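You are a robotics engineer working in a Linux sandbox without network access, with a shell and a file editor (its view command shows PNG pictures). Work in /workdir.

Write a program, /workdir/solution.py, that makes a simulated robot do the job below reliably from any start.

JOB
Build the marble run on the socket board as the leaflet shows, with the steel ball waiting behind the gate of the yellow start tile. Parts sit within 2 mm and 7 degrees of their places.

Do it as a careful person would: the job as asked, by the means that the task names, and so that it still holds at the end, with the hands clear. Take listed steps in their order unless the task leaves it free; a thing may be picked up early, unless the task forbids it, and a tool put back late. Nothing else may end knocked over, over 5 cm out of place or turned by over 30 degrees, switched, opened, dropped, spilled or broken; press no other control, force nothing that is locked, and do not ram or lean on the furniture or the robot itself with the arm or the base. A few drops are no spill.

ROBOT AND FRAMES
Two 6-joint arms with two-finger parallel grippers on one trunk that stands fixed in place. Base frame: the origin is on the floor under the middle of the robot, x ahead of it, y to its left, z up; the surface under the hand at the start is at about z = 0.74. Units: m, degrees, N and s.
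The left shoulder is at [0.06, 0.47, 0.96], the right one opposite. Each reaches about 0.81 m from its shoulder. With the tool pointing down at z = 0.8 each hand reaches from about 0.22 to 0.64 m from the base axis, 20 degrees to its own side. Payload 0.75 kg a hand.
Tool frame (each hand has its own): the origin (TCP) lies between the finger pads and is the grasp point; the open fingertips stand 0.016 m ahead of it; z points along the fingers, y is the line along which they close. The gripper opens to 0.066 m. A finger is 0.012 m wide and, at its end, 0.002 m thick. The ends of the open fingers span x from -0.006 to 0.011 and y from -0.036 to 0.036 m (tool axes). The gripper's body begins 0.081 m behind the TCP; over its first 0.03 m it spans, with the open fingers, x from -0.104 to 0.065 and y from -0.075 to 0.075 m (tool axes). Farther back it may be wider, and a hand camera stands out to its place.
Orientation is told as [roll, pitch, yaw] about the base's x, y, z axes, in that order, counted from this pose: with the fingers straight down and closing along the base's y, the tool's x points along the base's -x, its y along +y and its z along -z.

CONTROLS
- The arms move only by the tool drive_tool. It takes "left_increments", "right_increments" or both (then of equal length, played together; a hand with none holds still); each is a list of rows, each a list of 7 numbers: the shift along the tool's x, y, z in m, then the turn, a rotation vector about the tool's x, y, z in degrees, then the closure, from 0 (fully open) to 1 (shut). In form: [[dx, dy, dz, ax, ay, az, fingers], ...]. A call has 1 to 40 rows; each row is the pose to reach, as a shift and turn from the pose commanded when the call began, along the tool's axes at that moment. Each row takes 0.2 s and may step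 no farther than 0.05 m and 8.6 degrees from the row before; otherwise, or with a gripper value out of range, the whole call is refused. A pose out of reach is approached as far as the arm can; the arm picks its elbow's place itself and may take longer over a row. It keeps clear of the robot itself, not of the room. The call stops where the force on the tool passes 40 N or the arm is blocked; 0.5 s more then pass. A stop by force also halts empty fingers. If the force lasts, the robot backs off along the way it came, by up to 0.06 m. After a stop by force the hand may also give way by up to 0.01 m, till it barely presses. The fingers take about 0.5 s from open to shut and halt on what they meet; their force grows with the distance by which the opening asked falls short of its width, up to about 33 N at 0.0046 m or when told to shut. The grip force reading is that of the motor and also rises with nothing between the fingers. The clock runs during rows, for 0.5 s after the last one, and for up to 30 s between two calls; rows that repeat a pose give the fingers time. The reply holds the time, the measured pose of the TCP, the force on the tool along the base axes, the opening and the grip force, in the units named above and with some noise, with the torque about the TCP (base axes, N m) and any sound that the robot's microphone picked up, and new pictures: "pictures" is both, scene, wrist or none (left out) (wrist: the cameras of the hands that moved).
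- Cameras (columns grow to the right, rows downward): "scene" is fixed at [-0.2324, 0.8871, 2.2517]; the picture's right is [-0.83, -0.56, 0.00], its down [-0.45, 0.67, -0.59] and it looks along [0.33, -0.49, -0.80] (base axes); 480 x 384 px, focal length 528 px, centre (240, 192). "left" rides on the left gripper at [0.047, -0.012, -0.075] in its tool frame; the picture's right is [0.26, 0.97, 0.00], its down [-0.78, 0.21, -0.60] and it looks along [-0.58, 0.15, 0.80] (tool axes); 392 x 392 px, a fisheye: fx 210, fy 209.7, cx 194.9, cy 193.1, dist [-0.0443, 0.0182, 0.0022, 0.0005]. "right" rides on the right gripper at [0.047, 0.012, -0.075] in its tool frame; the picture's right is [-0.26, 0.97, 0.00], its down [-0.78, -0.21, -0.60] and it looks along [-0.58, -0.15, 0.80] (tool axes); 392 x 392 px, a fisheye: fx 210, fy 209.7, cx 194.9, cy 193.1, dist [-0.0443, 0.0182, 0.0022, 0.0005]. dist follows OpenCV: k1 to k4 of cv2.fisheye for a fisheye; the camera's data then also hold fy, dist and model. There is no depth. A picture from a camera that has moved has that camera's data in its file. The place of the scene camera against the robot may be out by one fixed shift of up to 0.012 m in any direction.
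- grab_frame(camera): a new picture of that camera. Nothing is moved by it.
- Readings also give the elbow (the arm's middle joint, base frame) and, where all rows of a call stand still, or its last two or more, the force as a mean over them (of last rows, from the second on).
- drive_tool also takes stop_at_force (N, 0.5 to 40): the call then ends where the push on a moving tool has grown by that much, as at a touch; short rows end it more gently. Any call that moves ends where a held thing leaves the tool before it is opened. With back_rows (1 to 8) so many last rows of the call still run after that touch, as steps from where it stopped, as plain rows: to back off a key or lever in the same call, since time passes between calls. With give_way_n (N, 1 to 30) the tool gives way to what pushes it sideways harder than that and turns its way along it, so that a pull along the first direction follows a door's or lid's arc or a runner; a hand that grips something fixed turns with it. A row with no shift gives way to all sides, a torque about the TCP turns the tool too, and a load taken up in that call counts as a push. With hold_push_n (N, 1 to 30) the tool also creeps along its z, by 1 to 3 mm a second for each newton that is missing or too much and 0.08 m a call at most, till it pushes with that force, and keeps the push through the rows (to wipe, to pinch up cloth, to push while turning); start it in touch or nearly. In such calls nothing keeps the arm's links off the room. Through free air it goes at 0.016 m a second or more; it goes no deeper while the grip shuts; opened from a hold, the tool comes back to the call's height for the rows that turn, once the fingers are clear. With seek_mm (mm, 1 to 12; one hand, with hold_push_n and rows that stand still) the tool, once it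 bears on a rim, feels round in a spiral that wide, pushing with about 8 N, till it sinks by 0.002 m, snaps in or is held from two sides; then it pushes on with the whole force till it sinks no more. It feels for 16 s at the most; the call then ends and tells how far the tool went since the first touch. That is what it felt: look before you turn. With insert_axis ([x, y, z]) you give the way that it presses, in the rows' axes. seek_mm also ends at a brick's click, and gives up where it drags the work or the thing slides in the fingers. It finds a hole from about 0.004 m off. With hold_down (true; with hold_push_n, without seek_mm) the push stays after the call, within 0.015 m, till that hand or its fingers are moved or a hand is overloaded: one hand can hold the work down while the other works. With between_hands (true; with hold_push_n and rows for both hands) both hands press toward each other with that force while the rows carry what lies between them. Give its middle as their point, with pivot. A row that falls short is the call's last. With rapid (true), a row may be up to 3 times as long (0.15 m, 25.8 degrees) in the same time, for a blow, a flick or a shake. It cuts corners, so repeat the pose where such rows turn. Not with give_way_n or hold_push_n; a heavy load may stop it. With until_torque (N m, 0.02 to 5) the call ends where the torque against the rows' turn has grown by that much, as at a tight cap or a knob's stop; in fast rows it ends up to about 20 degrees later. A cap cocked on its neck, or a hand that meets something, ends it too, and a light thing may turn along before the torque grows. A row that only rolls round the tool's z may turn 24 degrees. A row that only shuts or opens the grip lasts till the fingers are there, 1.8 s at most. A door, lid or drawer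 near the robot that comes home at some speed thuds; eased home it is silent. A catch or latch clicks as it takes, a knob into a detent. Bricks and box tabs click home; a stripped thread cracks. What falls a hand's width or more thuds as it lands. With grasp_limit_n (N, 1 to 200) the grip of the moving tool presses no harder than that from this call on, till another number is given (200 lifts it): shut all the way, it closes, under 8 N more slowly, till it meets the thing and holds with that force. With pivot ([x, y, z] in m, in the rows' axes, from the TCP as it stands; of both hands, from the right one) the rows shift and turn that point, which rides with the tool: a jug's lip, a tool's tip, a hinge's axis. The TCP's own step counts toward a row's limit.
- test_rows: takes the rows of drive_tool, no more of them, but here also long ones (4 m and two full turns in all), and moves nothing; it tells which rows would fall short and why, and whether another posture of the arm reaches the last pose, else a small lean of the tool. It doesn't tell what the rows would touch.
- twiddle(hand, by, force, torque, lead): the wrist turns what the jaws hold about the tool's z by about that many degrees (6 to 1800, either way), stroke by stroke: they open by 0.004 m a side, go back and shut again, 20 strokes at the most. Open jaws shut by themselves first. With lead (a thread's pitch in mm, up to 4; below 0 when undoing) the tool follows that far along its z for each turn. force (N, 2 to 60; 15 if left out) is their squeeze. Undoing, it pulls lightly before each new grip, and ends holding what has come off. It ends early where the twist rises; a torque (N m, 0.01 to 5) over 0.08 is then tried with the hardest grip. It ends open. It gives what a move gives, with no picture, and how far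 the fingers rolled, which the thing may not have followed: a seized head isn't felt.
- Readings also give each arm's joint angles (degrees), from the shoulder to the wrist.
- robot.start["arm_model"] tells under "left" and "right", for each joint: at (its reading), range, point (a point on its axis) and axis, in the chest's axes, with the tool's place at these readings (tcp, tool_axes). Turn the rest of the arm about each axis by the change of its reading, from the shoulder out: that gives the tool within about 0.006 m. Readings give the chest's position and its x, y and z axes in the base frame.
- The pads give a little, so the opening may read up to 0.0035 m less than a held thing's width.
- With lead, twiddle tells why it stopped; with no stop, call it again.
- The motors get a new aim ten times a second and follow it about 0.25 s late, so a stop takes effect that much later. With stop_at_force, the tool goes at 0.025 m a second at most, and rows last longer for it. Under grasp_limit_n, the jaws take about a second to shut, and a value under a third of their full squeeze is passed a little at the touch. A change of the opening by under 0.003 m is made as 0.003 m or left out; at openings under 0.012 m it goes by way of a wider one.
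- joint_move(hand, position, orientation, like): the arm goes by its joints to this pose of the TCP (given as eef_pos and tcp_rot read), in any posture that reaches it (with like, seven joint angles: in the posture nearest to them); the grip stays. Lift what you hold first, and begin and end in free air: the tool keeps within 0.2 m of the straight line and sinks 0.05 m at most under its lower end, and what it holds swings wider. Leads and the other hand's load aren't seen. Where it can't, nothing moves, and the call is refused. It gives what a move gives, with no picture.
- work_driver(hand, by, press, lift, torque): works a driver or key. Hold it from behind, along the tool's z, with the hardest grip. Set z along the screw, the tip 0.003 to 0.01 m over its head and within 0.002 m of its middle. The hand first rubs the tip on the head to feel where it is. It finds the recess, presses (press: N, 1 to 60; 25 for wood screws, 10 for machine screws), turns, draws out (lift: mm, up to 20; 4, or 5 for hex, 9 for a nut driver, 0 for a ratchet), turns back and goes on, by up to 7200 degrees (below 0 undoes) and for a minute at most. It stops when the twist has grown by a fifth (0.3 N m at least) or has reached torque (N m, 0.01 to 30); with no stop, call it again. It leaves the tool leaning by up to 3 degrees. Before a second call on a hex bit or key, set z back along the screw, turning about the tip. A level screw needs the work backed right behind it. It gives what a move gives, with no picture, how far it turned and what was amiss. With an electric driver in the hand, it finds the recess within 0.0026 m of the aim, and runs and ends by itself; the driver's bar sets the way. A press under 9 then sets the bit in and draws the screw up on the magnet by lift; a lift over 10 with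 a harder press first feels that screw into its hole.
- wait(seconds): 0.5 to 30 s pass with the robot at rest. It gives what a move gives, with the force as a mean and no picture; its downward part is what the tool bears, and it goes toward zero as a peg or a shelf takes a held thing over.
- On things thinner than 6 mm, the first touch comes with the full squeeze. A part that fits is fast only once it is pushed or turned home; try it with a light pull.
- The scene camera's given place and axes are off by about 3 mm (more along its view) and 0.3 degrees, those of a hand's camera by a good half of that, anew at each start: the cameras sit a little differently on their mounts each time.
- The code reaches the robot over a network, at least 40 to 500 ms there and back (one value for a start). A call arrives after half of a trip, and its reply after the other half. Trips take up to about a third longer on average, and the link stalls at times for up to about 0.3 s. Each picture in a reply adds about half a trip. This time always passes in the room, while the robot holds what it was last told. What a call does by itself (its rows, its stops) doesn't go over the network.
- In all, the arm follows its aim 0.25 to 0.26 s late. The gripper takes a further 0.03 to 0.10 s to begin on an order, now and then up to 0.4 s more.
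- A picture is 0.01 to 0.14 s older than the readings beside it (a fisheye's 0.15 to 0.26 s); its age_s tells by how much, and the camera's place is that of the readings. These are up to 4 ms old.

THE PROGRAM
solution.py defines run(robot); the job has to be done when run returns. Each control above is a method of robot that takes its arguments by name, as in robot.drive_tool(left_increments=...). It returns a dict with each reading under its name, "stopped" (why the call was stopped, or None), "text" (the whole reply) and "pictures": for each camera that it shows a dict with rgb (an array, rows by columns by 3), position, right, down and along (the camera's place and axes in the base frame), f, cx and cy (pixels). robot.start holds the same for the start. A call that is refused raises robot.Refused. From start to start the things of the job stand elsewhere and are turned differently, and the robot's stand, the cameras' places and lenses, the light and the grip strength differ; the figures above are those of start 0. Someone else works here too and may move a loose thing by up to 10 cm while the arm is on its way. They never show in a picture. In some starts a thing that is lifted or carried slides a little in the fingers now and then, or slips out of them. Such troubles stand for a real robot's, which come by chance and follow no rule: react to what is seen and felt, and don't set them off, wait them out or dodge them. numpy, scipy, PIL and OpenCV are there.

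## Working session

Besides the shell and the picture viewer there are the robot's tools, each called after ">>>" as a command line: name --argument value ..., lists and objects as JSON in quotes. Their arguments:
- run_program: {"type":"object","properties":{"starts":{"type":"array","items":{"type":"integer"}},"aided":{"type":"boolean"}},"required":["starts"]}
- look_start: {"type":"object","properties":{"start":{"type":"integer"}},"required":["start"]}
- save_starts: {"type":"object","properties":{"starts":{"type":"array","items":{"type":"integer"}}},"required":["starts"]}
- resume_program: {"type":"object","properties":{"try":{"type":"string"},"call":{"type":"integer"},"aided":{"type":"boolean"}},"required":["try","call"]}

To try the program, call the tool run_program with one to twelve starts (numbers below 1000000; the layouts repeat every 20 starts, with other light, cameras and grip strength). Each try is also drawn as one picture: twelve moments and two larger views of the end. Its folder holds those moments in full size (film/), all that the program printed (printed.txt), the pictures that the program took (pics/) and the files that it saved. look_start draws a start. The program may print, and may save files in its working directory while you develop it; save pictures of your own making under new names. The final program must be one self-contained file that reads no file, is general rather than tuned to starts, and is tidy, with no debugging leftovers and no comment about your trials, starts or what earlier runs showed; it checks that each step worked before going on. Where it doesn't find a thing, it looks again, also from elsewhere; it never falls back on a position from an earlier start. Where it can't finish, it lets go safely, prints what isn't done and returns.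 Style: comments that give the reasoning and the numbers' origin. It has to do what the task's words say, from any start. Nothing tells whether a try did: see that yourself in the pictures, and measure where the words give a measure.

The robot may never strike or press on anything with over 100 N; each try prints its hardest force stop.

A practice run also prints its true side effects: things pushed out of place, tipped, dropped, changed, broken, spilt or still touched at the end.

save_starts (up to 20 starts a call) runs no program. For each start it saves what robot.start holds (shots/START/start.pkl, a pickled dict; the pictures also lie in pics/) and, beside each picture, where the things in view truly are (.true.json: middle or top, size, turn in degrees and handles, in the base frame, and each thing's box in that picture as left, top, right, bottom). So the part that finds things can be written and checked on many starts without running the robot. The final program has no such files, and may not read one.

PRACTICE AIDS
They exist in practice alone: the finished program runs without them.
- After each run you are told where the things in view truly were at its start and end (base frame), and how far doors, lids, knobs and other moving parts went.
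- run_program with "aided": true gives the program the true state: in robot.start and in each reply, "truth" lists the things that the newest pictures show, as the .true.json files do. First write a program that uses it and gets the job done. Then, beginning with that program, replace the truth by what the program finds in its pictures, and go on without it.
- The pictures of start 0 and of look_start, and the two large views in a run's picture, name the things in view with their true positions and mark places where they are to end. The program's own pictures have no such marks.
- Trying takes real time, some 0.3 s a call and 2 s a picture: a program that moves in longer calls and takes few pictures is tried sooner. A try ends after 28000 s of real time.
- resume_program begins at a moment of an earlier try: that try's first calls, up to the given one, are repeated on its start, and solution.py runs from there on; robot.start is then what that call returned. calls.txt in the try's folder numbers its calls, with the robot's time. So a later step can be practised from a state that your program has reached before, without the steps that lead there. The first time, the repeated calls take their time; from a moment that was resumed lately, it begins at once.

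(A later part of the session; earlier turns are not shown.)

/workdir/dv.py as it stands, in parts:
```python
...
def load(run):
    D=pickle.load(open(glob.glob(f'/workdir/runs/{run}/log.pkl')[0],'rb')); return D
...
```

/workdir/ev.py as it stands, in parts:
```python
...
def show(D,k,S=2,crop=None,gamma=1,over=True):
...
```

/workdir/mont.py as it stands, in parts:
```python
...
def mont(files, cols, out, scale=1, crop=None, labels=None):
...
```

```bash
cd /workdir && cat dev.py res.py ev.py dv.py ed.py; head -c 600 resume.py
```

```text
# ---- development harness
import pickle, time, traceback, base64, zlib
LOG=[]; SHOTS=[]; TAG=['','']; EV=[]; ROB=[None]; RESUME=[None]
np.set_printoptions(precision=1,suppress=True,linewidth=200)
def st(M): s=to_step(M); return np.r_[s[:3]/MM,s[3:]/DEG]
class Logged:
    def __init__(s,r): s.r=r; s.start=r.start; s.Refused=r.Refused; s.clock=0; s.n=0
    def __getattr__(s,name):
        def f(**k):
            o=getattr(s.r,name)(**k); s.n+=1; s.clock=o.get('clock',s.clock)
            LOG.append((s.n,name,tuple(TAG),k,{a:b for a,b in o.items() if a not in('pictures',) and (a!='text' or o.get('stopped'))}))
            return o
        return f
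def ev(what,**k): EV.append(dict(what=what,n=ROB[0].n,clock=ROB[0].clock,step=TAG[0],phase=TAG[1],shot=len(SHOTS)-1,**k))
_look=Arm.look
def look(self):
    shot=_look(self); p=self.picture
    SHOTS.append(dict(n=self.robot.n,tag=tuple(TAG),side=self.side,q=self.q.copy(),gap=self.gap,tool=self.tool,mount=self.mount,
        pic={k:v for k,v in p.items() if k!='rgb'},png=cv2.imencode('.png',np.asarray(p['rgb']))[1].tobytes()))
    return shot
Arm.look=look
_locate=locate
def locate(shot,kind,guess,*a,**k):
    f=_locate(shot,kind,guess,*a,**k); ev('locate',kind=kind.name,guess=guess,args=a,kw=k,fit=tuple(f),blocks=[tuple(b) for b in shot.blocks]); return f
def _wrap(cls,name,phase=False,rec=None):
    g=getattr(cls,name)
    def f(*a,**k):
        old=TAG[1]
        if phase: TAG[1]=name
        if name=='carry': TAG[0]=a[1].name; ev('state',**_full(a[0]))
        if name=='recover': TAG[0]='recover%d'%ROB[0].n
        n0=ROB[0].n
        try:
            r=g(*a,**k)
            if rec: ev(name,n0=n0,**rec(r,*a,**k))
            return r
        except Trouble as t:
            if not hasattr(t,'seen'): t.seen=1; ev('trouble',text=str(t))
            raise
        finally: TAG[1]=old
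    setattr(cls,name,f)
def _state(s): return dict(board=s.board.copy(),built={x.name:x.pose for x in s.built()},loose=[(p.kind.name,p.pose.copy()) for p in s.loose])
def _full(b): return dict(_state(b.site),faults={s:l.faults for s,l in b.calibration.linkage.items()},place=b.calibration.place,
    mounts={a.side:a.mount for a in b.arms},closure={a.side:a.closure for a in b.arms},busy=[a.side for a in b.busy],tries={x.name:x.tries for x in b.site.steps})
_wrap(Builder,'carry')
for _n in ('calibrate','put_down','recover','insert','examine','free_hands','find_board','inspect'): _wrap(Builder,_n,True)
_wrap(Builder,'find',True)
_wrap(Site,'scan',True,lambda r,s,shot:_state(s))
_wrap(Site,'track_seat',True,lambda r,s,shot,step:dict(seat=r))
_wrap(Builder,'approach',True,lambda r,*a:dict(cost=r.cost,side=r.arm.side,grip=r.grip,goal=r.goal,final=r.final,pose=r.part.pose))
_wrap(Builder,'pick',True,lambda r,b,leg:dict(held=leg.part.held,grip=leg.grip,gap=leg.arm.gap))
_wrap(Builder,'range_ball',False,lambda r,b,arm,shot,ball:dict(pose=ball.pose))
def _miss(r,b,arm,step):
    if r is None: return dict(ok=False,miss=np.full(6,np.nan),name=step.name)
    return dict(ok=step.pose is not None,name=step.name,miss=st(inv(step.kind.turned_like(b.site.board@step.seat(),r))@r))
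_wrap(Builder,'check',True,_miss)
_wrap(Site,'track_board',rec=lambda r,s,shot,near=None,**k:dict(fit=tuple(r),near=near,**_state(s)))
_wrap(Arm,'line_up',rec=lambda r,arm,held,goal,*a,**k:dict(ok=r,miss=st(inv(goal)@arm.tool@held)))
_wrap(Arm,'lower',rec=lambda r,arm,d,**k:dict(depth=d,tool=arm.tool))
_wrap(Arm,'set_gap',rec=lambda r,arm,g:dict(asked=g,gap=arm.gap,tool=arm.tool))
_wrap(Builder,'finish',rec=lambda r,b:_state(b.site) if b.site else {})
_prepare=Builder.prepare
def prepare(b):
    if RESUME[0] is None: return _prepare(b)
    R=pickle.loads(zlib.decompress(base64.b64decode(RESUME[0]))); kinds={k.name:k for k in KINDS}; N=np.array
    b.calibration.linkage={s:Linkage(s,N(f)) for s,f in R['faults'].items()}; b.calibration.place=N(R['place'])
    b.site=Site(b.calibration.board); b.site.board=N(R['board']); b.planner=Planner(b.site,b.arms)
    for x in b.site.steps:
        if x.name in R['built']: x.pose=N(R['built'][x.name])
        x.tries=R['tries'].get(x.name,int(x.name in R['built']))
    b.site.loose=[Part(kinds[n],N(p)) for n,p in R['loose']]; b.busy=[a for a in b.arms if a.side in R['busy']]
    ROB[0].n=R['n']
    for a in b.arms: a.mount=N(R['mounts'][a.side]); a.closure=R['closure'][a.side]; a.swing(a.q)
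Builder.prepare=prepare
_run=run
def run(robot):
    ROB[0]=Logged(robot)
    try: _run(ROB[0])
    except Exception: traceback.print_exc()
    finally:
        pickle.dump(dict(log=LOG,shots=SHOTS,ev=EV),open('log.pkl','wb')); print('clock %.0f calls %d shots %d'%(ROB[0].clock,ROB[0].n,len(SHOTS)))
# res.py RUN PATTERN [k]: write resume.py with the state at the k-th carry whose step matches
from ev import *
import base64, zlib
def plain(x):
    if isinstance(x,np.ndarray): return x.tolist()
    if isinstance(x,dict): return {k:plain(v) for k,v in x.items()}
    if isinstance(x,(list,tuple)): return [plain(v) for v in x]
    if isinstance(x,np.generic): return x.item()
    return x
D=load(sys.argv[1]); k=int(sys.argv[3]) if len(sys.argv)>3 else 0
S=[e for e in D['ev'] if e['what']=='state' and sys.argv[2] in e['step']]
if S: R=S[k]
else:
    R=dict([e for e in D['ev'] if e['what']=='build_in'][-1]); C=Calibration(); last=None; R['mounts']={}
    for i,e in enumerate(D['shots']):
        if e['tag'][1]!='calibrate': continue
        side=e['side']; mount=R['mounts'][side]=[x['mount'] for x in D['shots'][i+1:] if x['side']==side][0]
        s=mk(e); s.eye=C.linkage[side].tool(e['q'])@mount
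        f=search_board(s) if side!=last else fit_edges(s,C.board,SOCKET_EDGES,slack(10,10,3,3),(10,7,5,3,2,1.5)); last=side
        C.add(side,e['q'],f)
    R.update(faults={s:l.faults for s,l in C.linkage.items()},place=C.place,tries={},closure=dict(left=0,right=0),busy=[D['shots'][R['shot']]['side']],loose=[])
open('resume.py','w').write('RESUME[0]=%r\n'%base64.b64encode(zlib.compress(pickle.dumps(plain(R),2))).decode()); print('call',R['n'],R['step'])
from dv import *
KN={k.name:k for k in (RISER,BEND,CATCH,START,SHORT_RAIL,LONG_RAIL,BALL)}
def f1(a): return '['+' '.join('%.1f'%x for x in np.ravel(a))+']'
def gdesc(e):
    g=e['pose']@e['grip']; z=g[:3,2]; return '%s%.0f'%(e['side'][0].upper(),np.degrees(np.arccos(-z[2])))
def lines(D,pat='',scan=False):
    cur=None;out=[]
    for e in D['ev']:
        if pat and not any(p in e['step'] for p in pat.split('|')): continue
        if e['step']!=cur: cur=e['step']; out.append('\n== '+cur+' t=%.0f:'%e['clock'])
        w=e['what']
        if w=='locate':
            if e['phase']=='scan' and not scan: continue
            out.append('#%d %s %d/%d %s;'%(e['shot'],e['phase'][:4],e['fit'][2],e['fit'][3],f1(st(inv(e['guess'])@e['fit'][0]))))
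        elif w=='approach': out.append('\n  LEG %s %s c%.1f n=%d;'%(gdesc(e),'final' if e['final'] else 'relay',e['cost'],e['n']))
        elif w=='pick': out.append('gap %.1f held%s\n  '%(e['gap']*1e3,f1(st(e['grip']@e['held']))))
        elif w=='track_board': out.append('B %d/%d;'%e['fit'][2:])
        elif w=='line_up': out.append('LU%d%s;'%(e['n']-e['n0'],'' if e['ok'] else '!'))
        elif w=='check': out.append('CHECK %s %s'%(e['ok'],f1(e['miss'])))
        elif w=='trouble': out.append('TROUBLE(n=%d) %s;'%(e['n'],e['text']))
    return ' '.join(out)
def brief(D):
    S={}
    for e in D['ev']:
        s=S.setdefault(e['step'],[]); w=e['what']
        if w=='approach': s.append(gdesc(e))
        elif w=='track_board' and e['phase']=='insert': s.append('.')
        elif w=='check': s.append('' if e['ok'] else 'X'+f1(e['miss']))
        elif w=='trouble': s.append('T')
    return ' '.join(k.replace('riser ','r').replace(' of tower ','/').replace('the ','').replace('rail from tower ','rail').replace(' to ','').replace(' tile','').replace('white ','').replace('orange ','').replace('yellow ','').replace(' behind gate','')+':'+''.join(v) for k,v in S.items() if k)
def show(D,k,S=2,crop=None,gamma=1,over=True):
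    s=mk(D['shots'][k]); items=[]; c=None
    for e in D['ev']:
        if e['shot']==k and e['what']=='locate' and e['phase']!='scan':
            kind=KN[e['kind']]; P=e['fit'][0]; E=kind.edges(eye_of(s,P)); pts=carry(P,E.points); c=s.pixels(P[:3,3][None])[0]
            items.append((pts[s.behind(e['blocks']).shows(pts)],(0,255,0)))
    im=draw(s,items if over else [],S,gamma=gamma)
    if crop:
        c=np.array([196,150]) if c is None else c; x,y=(np.clip(c,crop,392-crop)*S).astype(int); im=im[y-crop*S:y+crop*S,x-crop*S:x+crop*S]
    return np.ascontiguousarray(im)
if __name__=='__main__':
    if len(sys.argv)==2:
        for r in sorted(glob.glob(f'runs/{sys.argv[1]}*')): print(r[5:],brief(load(r[5:])))
    else: print(lines(load(sys.argv[1]),sys.argv[2]))
from lib import *
import pickle, json, glob, sys
from mont import mont
np.set_printoptions(precision=2,suppress=True,linewidth=200)
def draw(shot,items=(),S=2,mask=False,gamma=1):
    rgb=255*(np.clip(shot.rgb,0,255)/255)**gamma
    if mask: rgb=np.where(shot.free[...,None]>0,rgb,rgb*0.5+[60,0,60])
    img=np.ascontiguousarray(cv2.resize(rgb.astype(np.uint8),None,fx=S,fy=S,interpolation=cv2.INTER_CUBIC))
    for P,col in items:
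        for p in shot.pixels(np.atleast_2d(P)):
            if np.all(np.isfinite(p)) and np.abs(p).max()<2000: cv2.circle(img,(int(((p[0]+.5)*S-.5)*8),int(((p[1]+.5)*S-.5)*8)),7,col,-1,cv2.LINE_AA,3)
    return img
def plan(shot,pose,reach,cell=0.15e-3,grid=0.005,gamma=1,gain=1):
    ticks=np.arange(-round(reach/cell),round(reach/cell)+1)*cell; x,y=np.meshgrid(ticks,-ticks)
    img=shot.sample(shot.pixels(carry(pose,np.dstack([x,y,0*x]))),how=cv2.INTER_CUBIC)
    img=np.ascontiguousarray((255*np.clip(img*gain/255,0,1)**gamma).astype(np.uint8)); c=len(ticks)//2
    if grid:
        n=int(reach/grid)
        for i in range(-n,n+1):
            for j in range(-n,n+1): cv2.circle(img,(c+int(round(i*grid/cell)),c+int(round(j*grid/cell))),1,(255,0,0) if i==0 or j==0 else (255,0,255),-1)
    return img
def overlay(img,shot,pose,reach,P,col=(0,255,0)):
    d=np.atleast_2d(P)-shot.eye[:3,3]; I=inv(pose); e=carry(I,shot.eye[:3,3]); d=d@I[:3,:3].T; q=e-d*(e[2]/d[:,2:])
    c=img.shape[0]//2; cell=reach/c
    for p in q: cv2.circle(img,(int((c+p[0]/cell)*8),int((c-p[1]/cell)*8)),8,col,-1,cv2.LINE_AA,3)
    return img
def st(M): s=to_step(M); return np.r_[s[:3]/MM,s[3:]/DEG]
def truth0(i):
    return json.load(open(f'/workdir/shots/{i%20}/pics/000_scene.true.json'))['things']
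def load(run):
    D=pickle.load(open(glob.glob(f'/workdir/runs/{run}/log.pkl')[0],'rb')); return D
def mk(e,D=None):
    p={**e['pic'],'rgb':cv2.imdecode(np.frombuffer(e['png'],np.uint8),1)}
    tool=e['tool'] if D is None else Linkage(e['side'],D['cal']['faults'][e['side']]).tool(e['q'])
    s=Shot(p,tool@e['mount']); mask_hand(s,tool,e['gap']); s.tool=tool; s.tag=e['tag']; s.n=e['n']; s.gap=e['gap']; s.side=e['side']; return s
def sub(path, a, b):
    path='/workdir/'+path; s=open(path).read(); assert s.count(a)==1,(path,a,s.count(a)); open(path,'w').write(s.replace(a,b))
def span(path, a, b, new):
    path='/workdir/'+path; s=open(path).read(); i=s.index(a); j=s.index(b,i) if b else len(s); open(path,'w').write(s[:i]+new+s[j:])
G,L,V,H,B,P,A,S,PL,J=['src/%s.py'%n for n in '10_geometry 20_linkage 30_pictures 35_hand 40_board 45_parts 50_arm 55_site 60_plan 70_job'.split()]
RESUME[0]='eJytl31UU2UcxycKosVEQUFTHL41BIUBqWhyAaFniaJAwESvsMEdmw7Gs3sHqWCovFonJTHfxSyNQBC1gAC9GmBGRUopVkQk5gHUMD2miS/9trntHo/HM4/dv5673/f3/L6f5+0+y7LKxDyhZBCPx0tXSBk8QGILTZlWqUqMU6ZgK8kAeE3BAxdKB0isoZmgUiesxINQQOaqHfDs1GfSDJWKrSUCaDIKSqDWSFOSKEGClElQCBilCn6RCxh1OqUR+GIbfTepCilN4cESaPKwraEThZrBQ0LjJFa6il546MI3DSVlaqkmEb9E4peFJLYTIvbM3dp1Yp91iOiTbUtbQ1gjwv9CMr2/chgi2m1uPzpxZxJFYj4IIb6/dvVyXUZdcGvOcURMos7dC/l2PSJCLv+MihbxQDhMiAivQR33o9+bhtjXA+NKPr/QCF0/enTCXh6LiO7A3Jsnx4aD0F6IeI+fpzSIG4YGRRlMwwgyeHgmHiGUjIB3jZIGfJF5JLyxA4kdgWikUFetY3OubRgi0l2dyi5/XW3ulq1+qSXXpWAs1B8FRMa4KcNcvzRPsHNHmxiETk8zavRn+
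```

>>> resume_program --try "010_start25" --call 353

```text
start 25: the program ran to its end; ended at 2074 s after 751 calls; force stops 0; side effects: none; picture: runs/011_start25/film.png
truly, at the start (base frame, m): socket board middle [0.442, 0.001, 0.748], turned -101.0 degrees; teal riser middle [0.302, 0.359, 0.75], turned -83.0 degrees; teal riser middle [0.302, 0.271, 0.75], turned -101.0 degrees; teal riser middle [0.374, 0.359, 0.75], turned -70.0 degrees; teal riser middle [0.374, 0.271, 0.75], turned -87.0 degrees; teal riser middle [0.446, 0.359, 0.75], turned -106.0 degrees; teal riser middle [0.446, 0.271, 0.75], turned -78.0 degrees; teal riser middle [0.518, 0.359, 0.75], turned -95.0 degrees; teal riser middle [0.518, 0.271, 0.75], turned -66.0 degrees; yellow start tile middle [0.295, -0.385, 0.754], turned -17.0 degrees; white bend tile middle [0.392, -0.28, 0.751], turned 73.0 degrees; white bend tile middle [0.393, -0.389, 0.751], turned 8.0 degrees; orange catch tile middle [0.298, -0.277, 0.751], turned -127.0 degrees; short track rail middle [0.46, -0.285, 0.754], turned -92.0 degrees; long track rail middle [0.504, -0.338, 0.754], turned -92.0 degrees; short track rail middle [0.457, -0.389, 0.754], turned -92.0 degrees
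truly, at the end (base frame, m): socket board middle [0.449, -0.003, 0.748], turned -104.0 degrees; teal riser middle [0.434, 0.155, 0.78], turned 146.0 degrees; teal riser middle [0.434, 0.155, 0.77], turned -158.0 degrees; teal riser middle [0.434, 0.155, 0.76], turned -162.0 degrees; teal riser middle [0.508, 0.079, 0.783], turned -103.0 degrees; teal riser middle [0.521, 0.072, 0.76], turned -163.0 degrees; teal riser middle [0.521, 0.072, 0.77], turned -43.0 degrees; yellow start tile middle [0.434, 0.155, 0.803], turned -26.0 degrees; white bend tile middle [0.477, -0.102, 0.77], turned 17.0 degrees; white bend tile middle [0.578, 0.068, 0.753], turned 83.0 degrees; orange catch tile middle [0.363, -0.136, 0.76], turned -164.0 degrees; short track rail middle [0.493, 0.105, 0.76], turned -1.0 degrees; long track rail middle [0.501, -0.009, 0.76], turned -167.0 degrees; short track rail middle [0.456, -0.389, 0.754], turned -93.0 degrees; steel ball middle [0.346, -0.333, 0.757], turned 88.0 degrees; tile tray middle [0.392, -0.335, 0.746], turned -92.0 degrees
truly, parts that move: blue release key slides from 0 (shut) to 5 (open) mm: -0 at the start, -0 to -0 on the way, -0 at the end
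Trouble: the short track rail is not seen in the fingers
Trouble: no long track rail was found
Trouble: the long track rail is no longer where it was seen
Trouble: no long track rail was found
Trouble: no long track rail was found
Trouble: the long track rail does not line up with its seat
Trouble: the fingers do not get down beside the long track rail
the yellow start tile of tower 1: it lies askew
the white bend tile of tower 2: it lies askew
Trouble: no teal riser was found
Trouble: the teal riser does not line up with its seat
Trouble: the socket board was not found
Trouble: the socket board was not found
Trouble: the board is not where it was
Trouble: the socket board was not found
Trouble: the board is not where it was
Trouble: the board is not where it was
Trouble: the socket board was not found
Not done: riser 1 of tower 2; riser 2 of tower 2; riser 3 of tower 2; riser 1 of tower 1; riser 2 of tower 1; riser 3 of tower 1; riser 4 of tower 1; the white bend tile of tower 2; the yellow start tile of tower 1; the orange catch tile of tower 4; the rail from tower 2 to 3; the rail from tower 1 to 2; the rail from tower 3 to 4; the ball behind the gate
clock 2074 calls 1104 shots 227
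```

View /workdir/runs/011_start25/film.png

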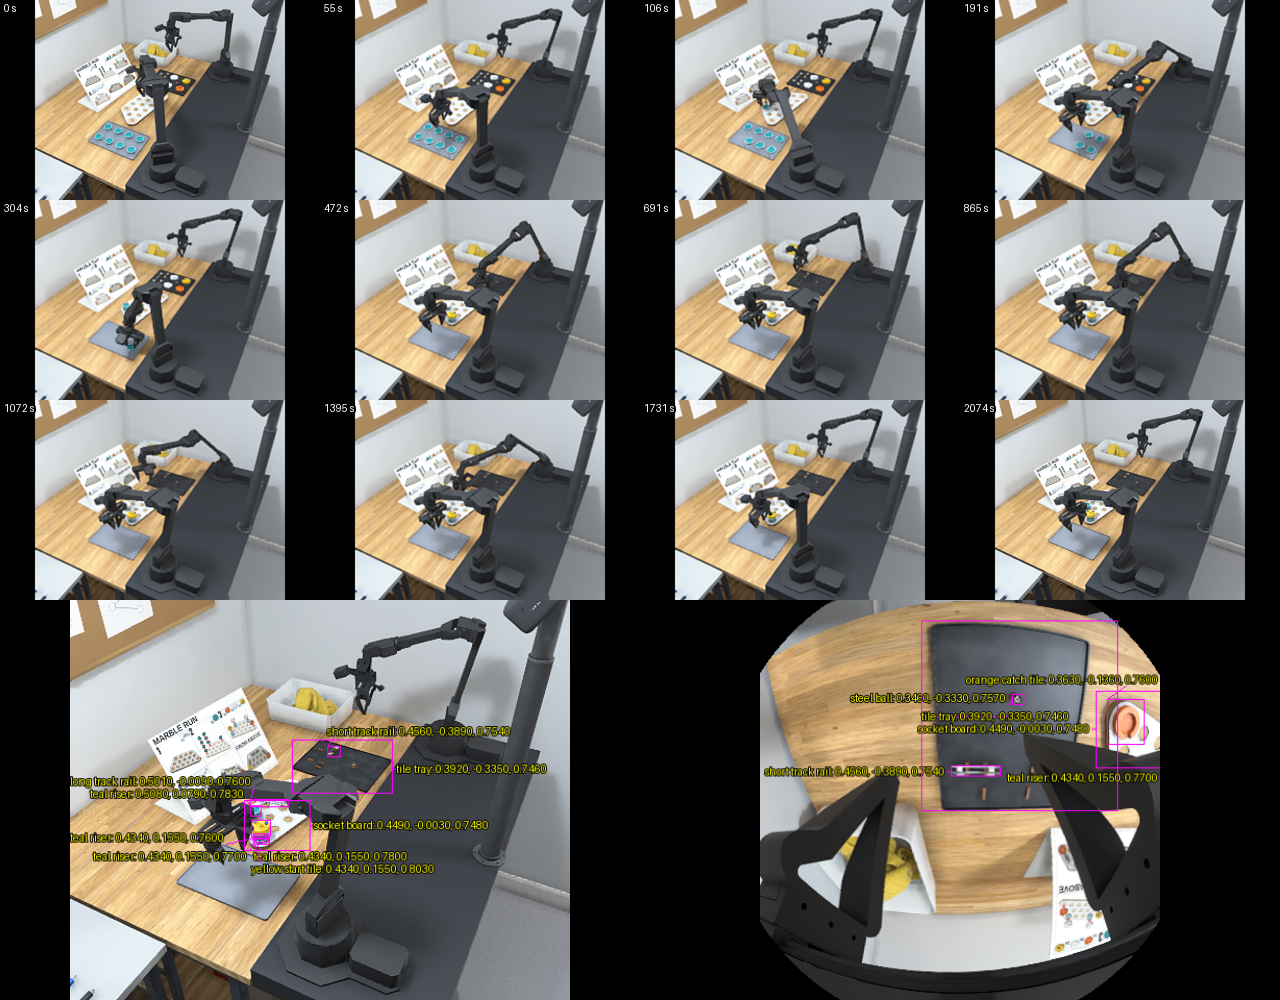

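```bash
cd /workdir && python3 ev.py 011_start25 '' | head -c 9000
```

```text
== the rail from tower 2 to 3 t=473: #2 appr 113/136 [0.6 -1.3 -0.6 0.5 -0.9 0.5]; 
  LEG R16 final c0.3 n=362; #3 pick 81/113 [-0.3 -0.1 1.8 -0.7 0.9 -0.1]; gap 12.1 held[0.3 -0.1 2.3 -0.8 0.8 -0.1]
   #4 inse 90/114 [-0.3 0.2 0.3 1.0 0.1 -0.2]; B 158/164; #4 trac 13/14 [0.1 -0.4 0.0 0.0 -0.0 -7.0]; #4 trac 13/13 [0.1 0.4 0.0 0.0 -0.0 0.0]; LU7; #5 inse 81/113 [0.2 0.1 -0.2 -0.2 -0.4 -0.1]; B 149/158; #5 trac 40/41 [0.4 -0.2 0.0 0.0 -0.0 -0.5]; #5 trac 18/18 [-0.1 0.5 0.0 0.0 -0.0 -0.6]; LU2; #6 inse 87/113 [-0.1 0.1 -0.1 0.5 0.9 -0.2]; B 130/136; #6 trac 40/40 [-0.1 -0.3 -0.0 0.0 -0.0 0.1]; #6 trac 15/17 [0.0 0.4 0.0 0.0 -0.0 -0.2]; LU12!; #7 inse 83/113 [0.1 0.1 0.1 -0.3 -0.7 -0.1]; B 143/154; #7 trac 42/43 [0.9 0.6 0.0 0.0 -0.0 1.2]; #7 trac 16/18 [-0.2 0.5 0.0 0.0 -0.0 0.1]; B 172/178; #8 trac 61/63 [-0.4 -0.1 -0.0 0.0 -0.0 -0.9]; #8 trac 17/17 [0.1 0.4 0.0 0.0 -0.0 -0.4]; #8 chec 99/120 [-0.4 0.6 -0.0 -1.5 1.0 0.1]; CHECK True [-0.4 0.6 -0.0 -1.5 1.0 0.1] 
== the rail from tower 1 to 2 t=547: #9 appr 66/76 [1.6 -0.4 -0.6 -0.5 -1.2 1.0]; 
  LEG R2 relay c7.4 n=404; #10 pick 43/62 [-1.0 0.0 4.1 0.2 2.7 -0.2]; gap 12.1 held[-0.4 0.0 3.9 0.0 2.6 -0.2]
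   #11 put_ 54/64 [0.7 0.2 -2.0 -0.1 -2.0 -0.1]; #12 appr 64/75 [1.1 0.9 0.9 -0.2 0.6 -0.1]; 
  LEG L6 final c1.2 n=419; #13 pick 57/65 [-0.2 0.0 -0.7 0.6 1.4 0.1]; gap 12.1 held[-0.2 0.0 -2.4 0.5 1.4 0.1]
   #14 inse 53/65 [-0.1 -0.0 -0.5 1.5 -0.7 0.1]; B 184/193; #14 trac 72/75 [0.1 0.1 0.1 0.0 0.0 0.1]; #14 trac 19/21 [-0.6 0.0 -0.0 0.0 0.0 0.1]; LU1; #15 inse 54/65 [-0.4 -0.2 -0.9 -0.0 1.1 -0.1]; B 162/180; #15 trac 65/65 [0.1 0.2 0.1 0.0 0.0 -0.0]; #15 trac 24/25 [-0.7 0.0 -0.0 0.0 -0.0 0.1]; B 234/237; #16 trac 82/83 [0.0 0.0 0.1 0.0 0.0 -0.1]; #16 trac 54/57 [0.0 0.1 0.0 -0.0 0.0 0.2]; #16 chec 49/60 [-0.5 -0.0 0.2 -0.5 -1.1 0.4]; CHECK True [-0.5 -0.0 0.2 -0.5 -1.1 0.4] 
== the rail from tower 3 to 4 t=600: #17 appr 57/76 [1.0 -0.3 1.3 1.1 -1.5 -0.8]; 
  LEG R1 final c0.0 n=439; #18 pick 30/62 [-0.1 -0.1 1.0 0.1 -1.7 -0.1]; TROUBLE(n=444) the short track rail is not seen in the fingers; 
== recover444 t=619: B 534/556; B 231/235; #20 trac 76/77 [0.0 0.0 0.0 0.0 0.0 -0.0]; #20 trac 56/58 [0.1 0.1 0.0 -0.0 -0.0 0.1]; #20 chec 49/60 [-0.4 0.0 0.1 -0.4 -1.5 0.0]; CHECK True [-0.4 0.0 0.1 -0.4 -1.5 0.0] B 204/212; #21 trac 65/67 [0.3 -0.2 -0.0 0.0 -0.0 -0.3]; #21 trac 14/14 [-0.1 0.5 0.0 0.0 -0.0 -0.8]; #21 chec 105/120 [-0.6 0.3 1.6 -1.7 -1.0 0.0]; CHECK False [-0.6 0.3 1.6 -1.7 -1.0 0.0] B 271/287; #22 trac 33/33 [-0.3 0.1 0.0 0.0 -0.0 0.7]; #22 trac 67/68 [-0.4 0.0 0.0 -0.0 0.0 -0.8]; #22 chec 77/120 [-1.1 0.3 1.0 0.7 -0.2 -0.2]; CHECK False [nan nan nan nan nan nan] B 112/112; #23 chec 78/80 [-0.0 0.2 -0.1 -0.4 -0.0 0.6]; CHECK True [-0.0 0.2 -0.1 -0.4 -0.0 0.6] B 161/169; #24 chec 59/70 [0.0 -0.1 0.3 -0.1 -0.0 -1.0]; CHECK True [0.0 -0.1 0.3 -0.1 -0.0 -1.0] 
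== the rail from tower 2 to 3 t=660: TROUBLE(n=495) no long track rail was found; 
== recover495 t=746: B 586/598; B 224/232; #40 trac 73/74 [0.0 0.0 0.1 0.0 0.0 -0.0]; #40 trac 55/57 [0.0 0.1 0.0 -0.0 -0.0 -0.3]; #40 chec 45/60 [-0.6 -0.2 0.7 0.1 -0.9 -0.4]; CHECK True [-0.6 -0.2 0.7 0.1 -0.9 -0.4] B 209/220; #41 trac 62/64 [0.2 -0.3 0.0 0.0 -0.0 -0.9]; #41 trac 13/13 [0.1 0.4 0.0 0.0 -0.0 -0.2]; #41 chec 105/120 [-0.6 0.3 1.7 -2.6 -1.1 -0.2]; CHECK False [-0.6 0.3 1.7 -2.6 -1.1 -0.2] B 254/260; #42 trac 36/36 [-0.2 0.2 0.0 0.0 -0.0 1.1]; #42 trac 68/69 [-0.0 -0.1 0.1 -0.0 0.0 -0.1]; #42 chec 74/120 [-1.2 0.4 1.0 1.0 -0.5 -0.1]; CHECK False [nan nan nan nan nan nan] B 112/112; #43 chec 77/80 [-0.1 0.1 -0.1 -0.4 0.2 0.5]; CHECK True [-0.1 0.1 -0.1 -0.4 0.2 0.5] B 162/170; #44 chec 47/71 [-0.0 0.1 0.5 1.2 0.4 -1.0]; CHECK False [nan nan nan nan nan nan] B 237/254; #45 chec 67/71 [0.1 -0.3 0.4 -0.8 0.3 -0.9]; CHECK True [0.1 -0.3 0.4 -0.8 0.3 -0.9] 
== the rail from tower 2 to 3 t=785: #49 appr 74/111 [-5.6 2.4 2.9 -0.0 2.8 0.6]; TROUBLE(n=522) the long track rail is no longer where it was seen; 
== recover522 t=830: B 483/587; B 210/232; #51 trac 72/72 [0.0 0.0 0.0 0.0 0.0 -0.1]; #51 trac 58/61 [0.5 -0.3 0.0 0.0 -0.0 -1.9]; #51 chec 45/60 [-0.5 0.0 0.3 -0.8 -1.3 0.3]; CHECK True [-0.5 0.0 0.3 -0.8 -1.3 0.3] B 192/221; #52 trac 64/65 [0.4 -0.4 0.0 0.0 -0.0 -0.3]; #52 trac 7/8 [-2.8 -1.5 -0.0 0.0 -0.0 1.9]; #52 chec 81/121 [0.7 -10.9 -1.3 3.7 -5.9 -8.6]; CHECK False [nan nan nan nan nan nan] B 230/287; #53 trac 28/30 [-0.1 0.2 0.0 0.0 -0.0 1.2]; #53 trac 24/67 [-0.0 -0.3 0.0 0.0 0.0 -7.0]; #53 chec 55/124 [-1.7 -7.4 1.4 3.5 -4.7 -0.8]; CHECK False [nan nan nan nan nan nan] B 80/112; #54 chec 77/80 [-0.0 0.2 -0.1 -0.5 0.1 0.7]; CHECK True [-0.0 0.2 -0.1 -0.5 0.1 0.7] B 140/169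; #55 chec 40/88 [2.7 -0.7 6.0 -12.0 -1.6 60.4]; CHECK False [nan nan nan nan nan nan] B 193/233; #56 chec 31/73 [-2.5 3.6 -3.4 16.5 5.0 7.0]; CHECK False [nan nan nan nan nan nan] B 133/156; #57 chec 102/102 [0.2 0.2 0.1 -0.1 0.5 -0.2]; CHECK True [0.2 0.2 0.1 -0.1 0.5 -0.2] 
== the white bend tile of tower 3 t=881: #58 appr 71/71 [-0.9 1.4 -1.1 0.3 0.1 0.3]; 
  LEG R0 final c0.0 n=546; #59 pick 57/59 [-0.3 -0.2 -0.2 -0.9 1.0 -0.2]; gap 58.7 held[-0.7 0.5 0.1 -1.0 1.1 -0.1]
   #60 inse 58/58 [-0.1 -0.1 -0.3 0.1 -0.0 0.5]; B 222/226; LU8; #61 inse 59/59 [-0.1 -0.1 0.0 0.0 -0.3 0.0]; B 167/171; LU1; #62 inse 58/59 [-0.2 0.1 0.1 0.1 0.1 0.0]; B 162/167; LU1; #63 inse 59/59 [-0.1 -0.1 -0.1 -0.0 -0.1 -0.0]; B 158/162; B 220/223; #64 chec 71/71 [0.3 0.7 0.9 0.1 0.3 0.0]; CHECK True [0.3 0.7 0.9 0.1 0.3 0.0] 
== the rail from tower 2 to 3 t=938: TROUBLE(n=605) no long track rail was found; 
== recover605 t=1009: B 577/599; B 223/232; #80 trac 71/71 [0.0 0.0 0.0 0.0 0.0 0.0]; #80 trac 55/58 [0.0 0.1 0.0 -0.0 -0.0 -0.3]; #80 chec 49/60 [-1.4 -0.4 2.8 -9.8 0.6 0.1]; CHECK False [-1.4 -0.4 2.8 -9.8 0.6 0.1] B 223/230; #81 trac 59/64 [-0.1 0.0 0.1 0.0 0.1 0.1]; #81 trac 42/43 [0.1 0.0 0.0 -0.0 0.0 0.7]; #81 chec 38/54 [0.5 -0.4 0.5 -0.1 -0.5 0.9]; CHECK True [0.5 -0.4 0.5 -0.1 -0.5 0.9] B 202/222; #82 trac 62/63 [0.3 -0.3 0.0 0.0 0.0 -1.7]; #82 trac 14/14 [0.3 0.0 0.0 0.0 -0.0 -0.2]; #82 chec 98/112 [-0.1 -11.0 -4.0 -0.4 4.7 -9.5]; CHECK False [-0.1 -11.0 -4.0 -0.4 4.7 -9.5] B 257/294; #83 trac 33/35 [-0.4 0.2 0.0 0.0 -0.0 1.3]; #83 trac 66/68 [0.0 -0.4 0.0 -0.0 0.0 -0.1]; #83 chec 73/111 [-1.3 -9.1 1.1 4.0 -2.9 -7.5]; CHECK False [nan nan nan nan nan nan] B 111/111; #84 chec 79/81 [-0.0 0.1 -0.2 -0.4 -0.1 0.6]; CHECK True [-0.0 0.1 -0.2 -0.4 -0.1 0.6] B 170/172; #85 chec 58/69 [0.4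 0.1 0.8 -0.9 0.2 0.1]; CHECK True [0.4 0.1 0.8 -0.9 0.2 0.1] 
== the rail from tower 2 to 3 t=1049: TROUBLE(n=653) no long track rail was found; 
== recover653 t=1159: B 588/599; B 222/227; #101 trac 73/73 [0.0 0.0 0.0 0.0 0.0 -0.1]; #101 trac 52/54 [0.1 0.0 0.0 -0.0 -0.0 -0.2]; #101 chec 49/60 [-0.6 -0.1 0.4 -0.0 -1.1 0.2]; CHECK True [-0.6 -0.1 0.4 -0.0 -1.1 0.2] B 205/224; #102 trac 61/65 [0.3 -0.3 0.0 0.0 -0.0 -1.0]; #102 trac 17/17 [0.1 0.5 0.0 0.0 -0.0 -0.1]; #102 chec 66/118 [0.5 -10.4 -2.5 -2.6 -3.8 -8.1]; CHECK False [nan nan nan nan nan nan] B 281/296; #103 trac 34/36 [-0.3 0.2 0.0 0.0 -0.0 1.2]; #103 trac 67/68 [-0.0 0.0 0.1 -0.0 0.0 -0.2]; #103 chec 46/121 [1.9 -6.0 6.2 5.2 2.0 -3.2]; CHECK False [nan nan nan nan nan nan] B 112/112; #104 chec 80/81 [-0.0 0.2 -0.1 -0.3 -0.1 0.5]; CHECK True [-0.0 0.2 -0.1 -0.3 -0.1 0.5] B 168/169; #105 chec 53/70 [0.2 0.3 0.4 0.1 -0.0 -0.2]; CHECK True [0.2 0.3 0.4 0.1 -0.0 -0.2] 
== the rail from tower 2 to 3 t=1195: #109 appr 100/130 [0.0 1.3 6.5 2.9 -9.1 2.1]; 
  LEG R32 final c0.3 n=678; LU1; #110 pick 90/112 [-0.1 0.1 2.5 1.7 2.7 0.3]; gap 12.1 held[0.0 0.1 2.3 1.9 2.6 0.3]
   #111 inse 88/113 [-0.2 0.2 0.3 0.8 0.3 0.3]; B 151/155; #111 trac 23/25 [-0.4 0.6 -0.0 0.0 -0.0 -7.0]; #111 trac 13/14 [0.2 -0.3 0.0 0.0 -0.0 0.2]; LU5; #112 inse 84/112 [0.1 0.2 -0.2 -0.1 -0.8 0.2]; B 121/155; #112 trac 17/36 [0.2 -1.8 0.0 0.0 -0.0 0.0]; #112 trac 16/17 [0.2 -0.0 0.0 0.0 -0.0 -1.3]; LU12!; #113 inse 91/113 [0.0 0.1 -0.1 0.0 -0.2 0.1]; B 124/153; #113 trac 25/37 [1.4 -2.4 0.1 -0.0 -0.0 0.8]; #113 trac 17/17 [0.1 0.4 0.0 0.0 -0.0 -1.2]; LU12!; #114 inse 87/113 [-0.0 0.0 0.0 0.3 -0.3 0.0]; B 134/158; #114 trac 33/37 [1.1 -2.0 0.1 0.0 -0.1 7.3]; #114 trac 16/16 [0.1 0.3 0.0 0.0 -0.0 -3.0]; LU3; #115 inse 89/115 [0.1 -0.0 0.0 1.1 -3.7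 0.5]; B 106/124; #115 trac 32/33 [-0.1 1.2 -0.0 0.0 -0.0 3.1]; #115 trac 14/17 [1.1 0.3 0.0 -0.0 -0.0 1.3]; LU2; #116 inse 90/114 [-0.1 0.1 0.2 -0.4 0.4 -0.0]; B 136/146; #116 trac 30/36 [-0.4 -0.0 0.0 0.0 -0.1 4.5]; #116 trac 14/17 [0.2 0.1 0.0 0.0 -0.0 -2.0]; LU5; #117 inse 87/114 [-0.0 0.2 0.1 -0.0 -0.8 -0.1]; B 123/145; #117 trac 17/36 [-0.1 -0.3 0.0 -0.0 -0.0 6.5]; #117 trac 16/18 [0.1 0.1 0.0 0.0 -0.0 -1.3]; LU7; #118 inse 88/114 [0.1 0.1 -0.2 0.4 -0.3 -0.2]; B 137/145; #118 trac 30/30 [0.3 -0.1 0.0 0.0 -0.1 -3.9]; #118 trac 15/17 [0.2 0.1 0.0 0.0 -0.0 -2.1]; LU12!; #119 inse 95/116 [-0.0 0.1 0.0 -1.1 -1.0 -0.1]; B 133/141; #119 trac 35/35 [0.4 -0.1 0.0 0.0 -0.1 -6.5]; #119 trac 17/17 [0.1 0.4 0.0 0.0 -0.0 -2.2
```

```bash
cd /workdir && cat mont.py && cat > a1.py <<'E'
from ev import *
D=load(sys.argv[1]); ks=[int(k) for k in sys.argv[2].split(',')]
S=int(sys.argv[3]) if len(sys.argv)>3 else 3; crop=int(sys.argv[4]) if len(sys.argv)>4 else 100; over=int(sys.argv[5]) if len(sys.argv)>5 else 1
ims=[]
for k in ks:
    im=show(D,k,S,crop or None,over=bool(over)); cv2.putText(im,str(k),(5,20),0,0.7,(255,0,0),2); ims.append(im)
mont(ims,int(sys.argv[6]) if len(sys.argv)>6 else 3)
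E
python3 a1.py 011_start25 4,7,8,18,21,22 3 90 0
```

```text
import sys, numpy as np
from PIL import Image, ImageDraw
def mont(files, cols, out, scale=1, crop=None, labels=None):
    ims=[Image.open(f).convert('RGB') if isinstance(f,str) else Image.fromarray(f) for f in files]
    if crop: ims=[i.crop(crop) for i in ims]
    ims=[i.resize((int(i.width*scale),int(i.height*scale)),Image.LANCZOS) for i in ims]
    w=max(i.width for i in ims);h=max(i.height for i in ims)
    rows=(len(ims)+cols-1)//cols
    M=Image.new('RGB',(w*cols,h*rows))
    for k,i in enumerate(ims):
        M.paste(i,((k%cols)*w,(k//cols)*h))
        if labels: ImageDraw.Draw(M).text(((k%cols)*w+2,(k//cols)*h+2),str(labels[k]),fill=(255,255,0))
    M.save(out)Traceback (most recent call last):
  File "/workdir/a1.py", line 7, in <module>
    mont(ims,int(sys.argv[6]) if len(sys.argv)>6 else 3)
    ~~~~^^^^^^^^^^^^^^^^^^^^^^^^^^^^^^^^^^^^^^^^^^^^^^^^
TypeError: mont() missing 1 required positional argument: 'out'
```

View /workdir/v/a.png

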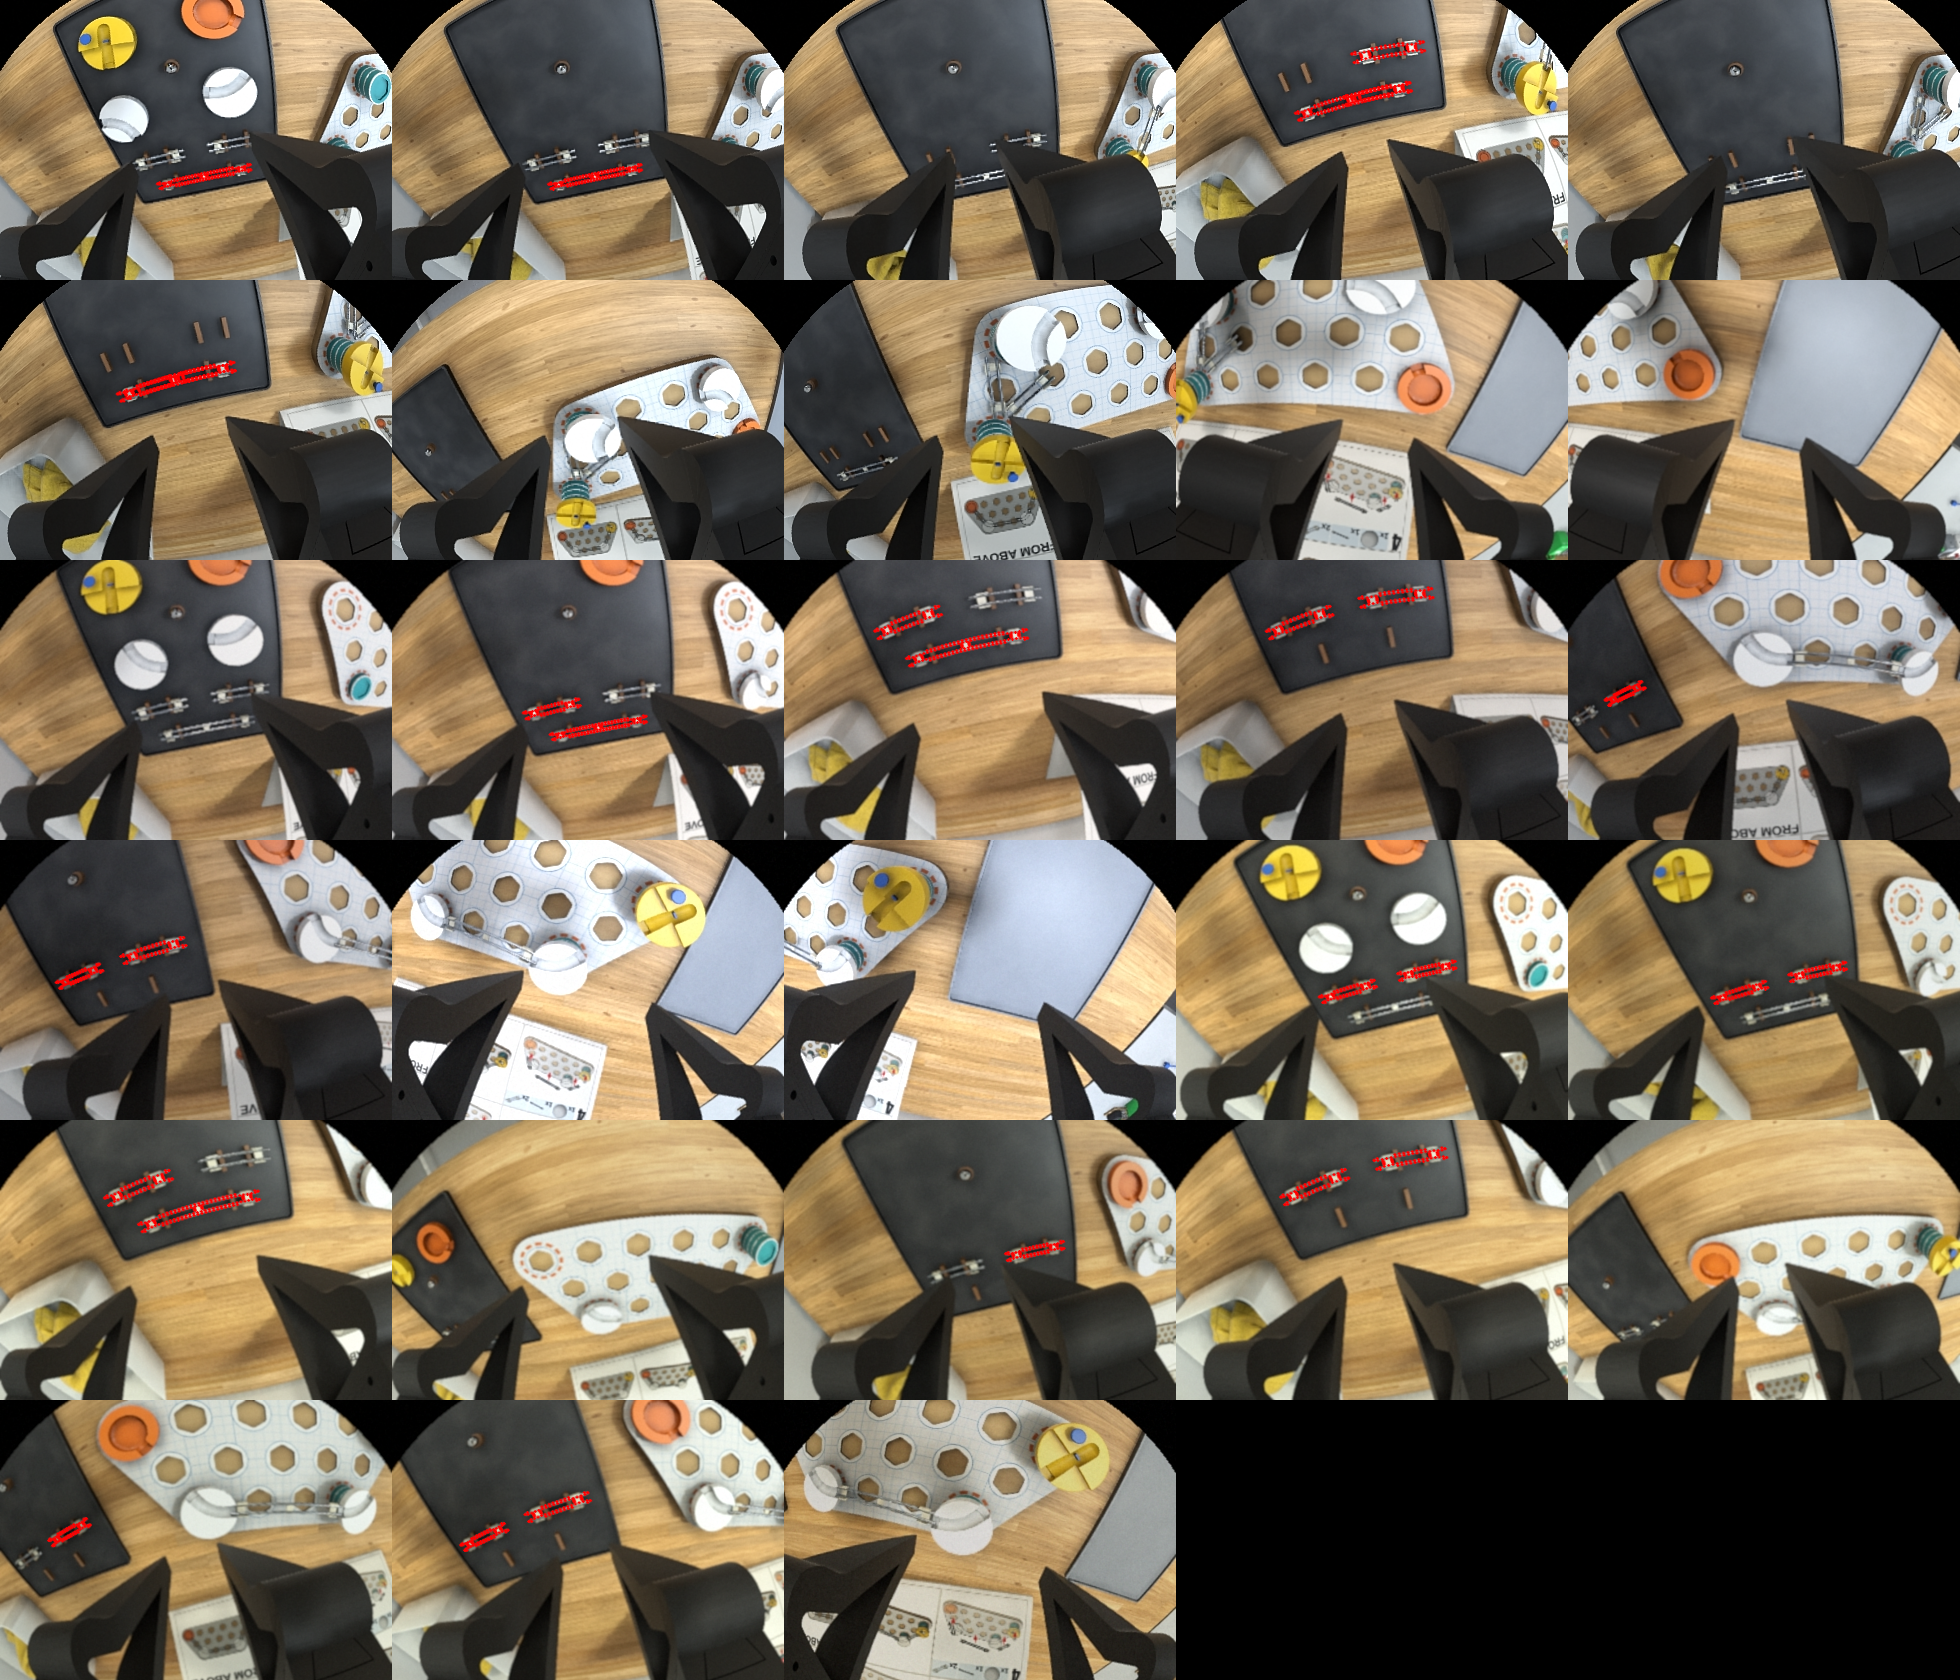

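```bash
cd /workdir && sed -i "s|else 3)$|else 3,'v/a.png')|" a1.py && python3 a1.py 011_start25 4,7,8,18,21,22 3 90 0
```

```text
(no output)
```

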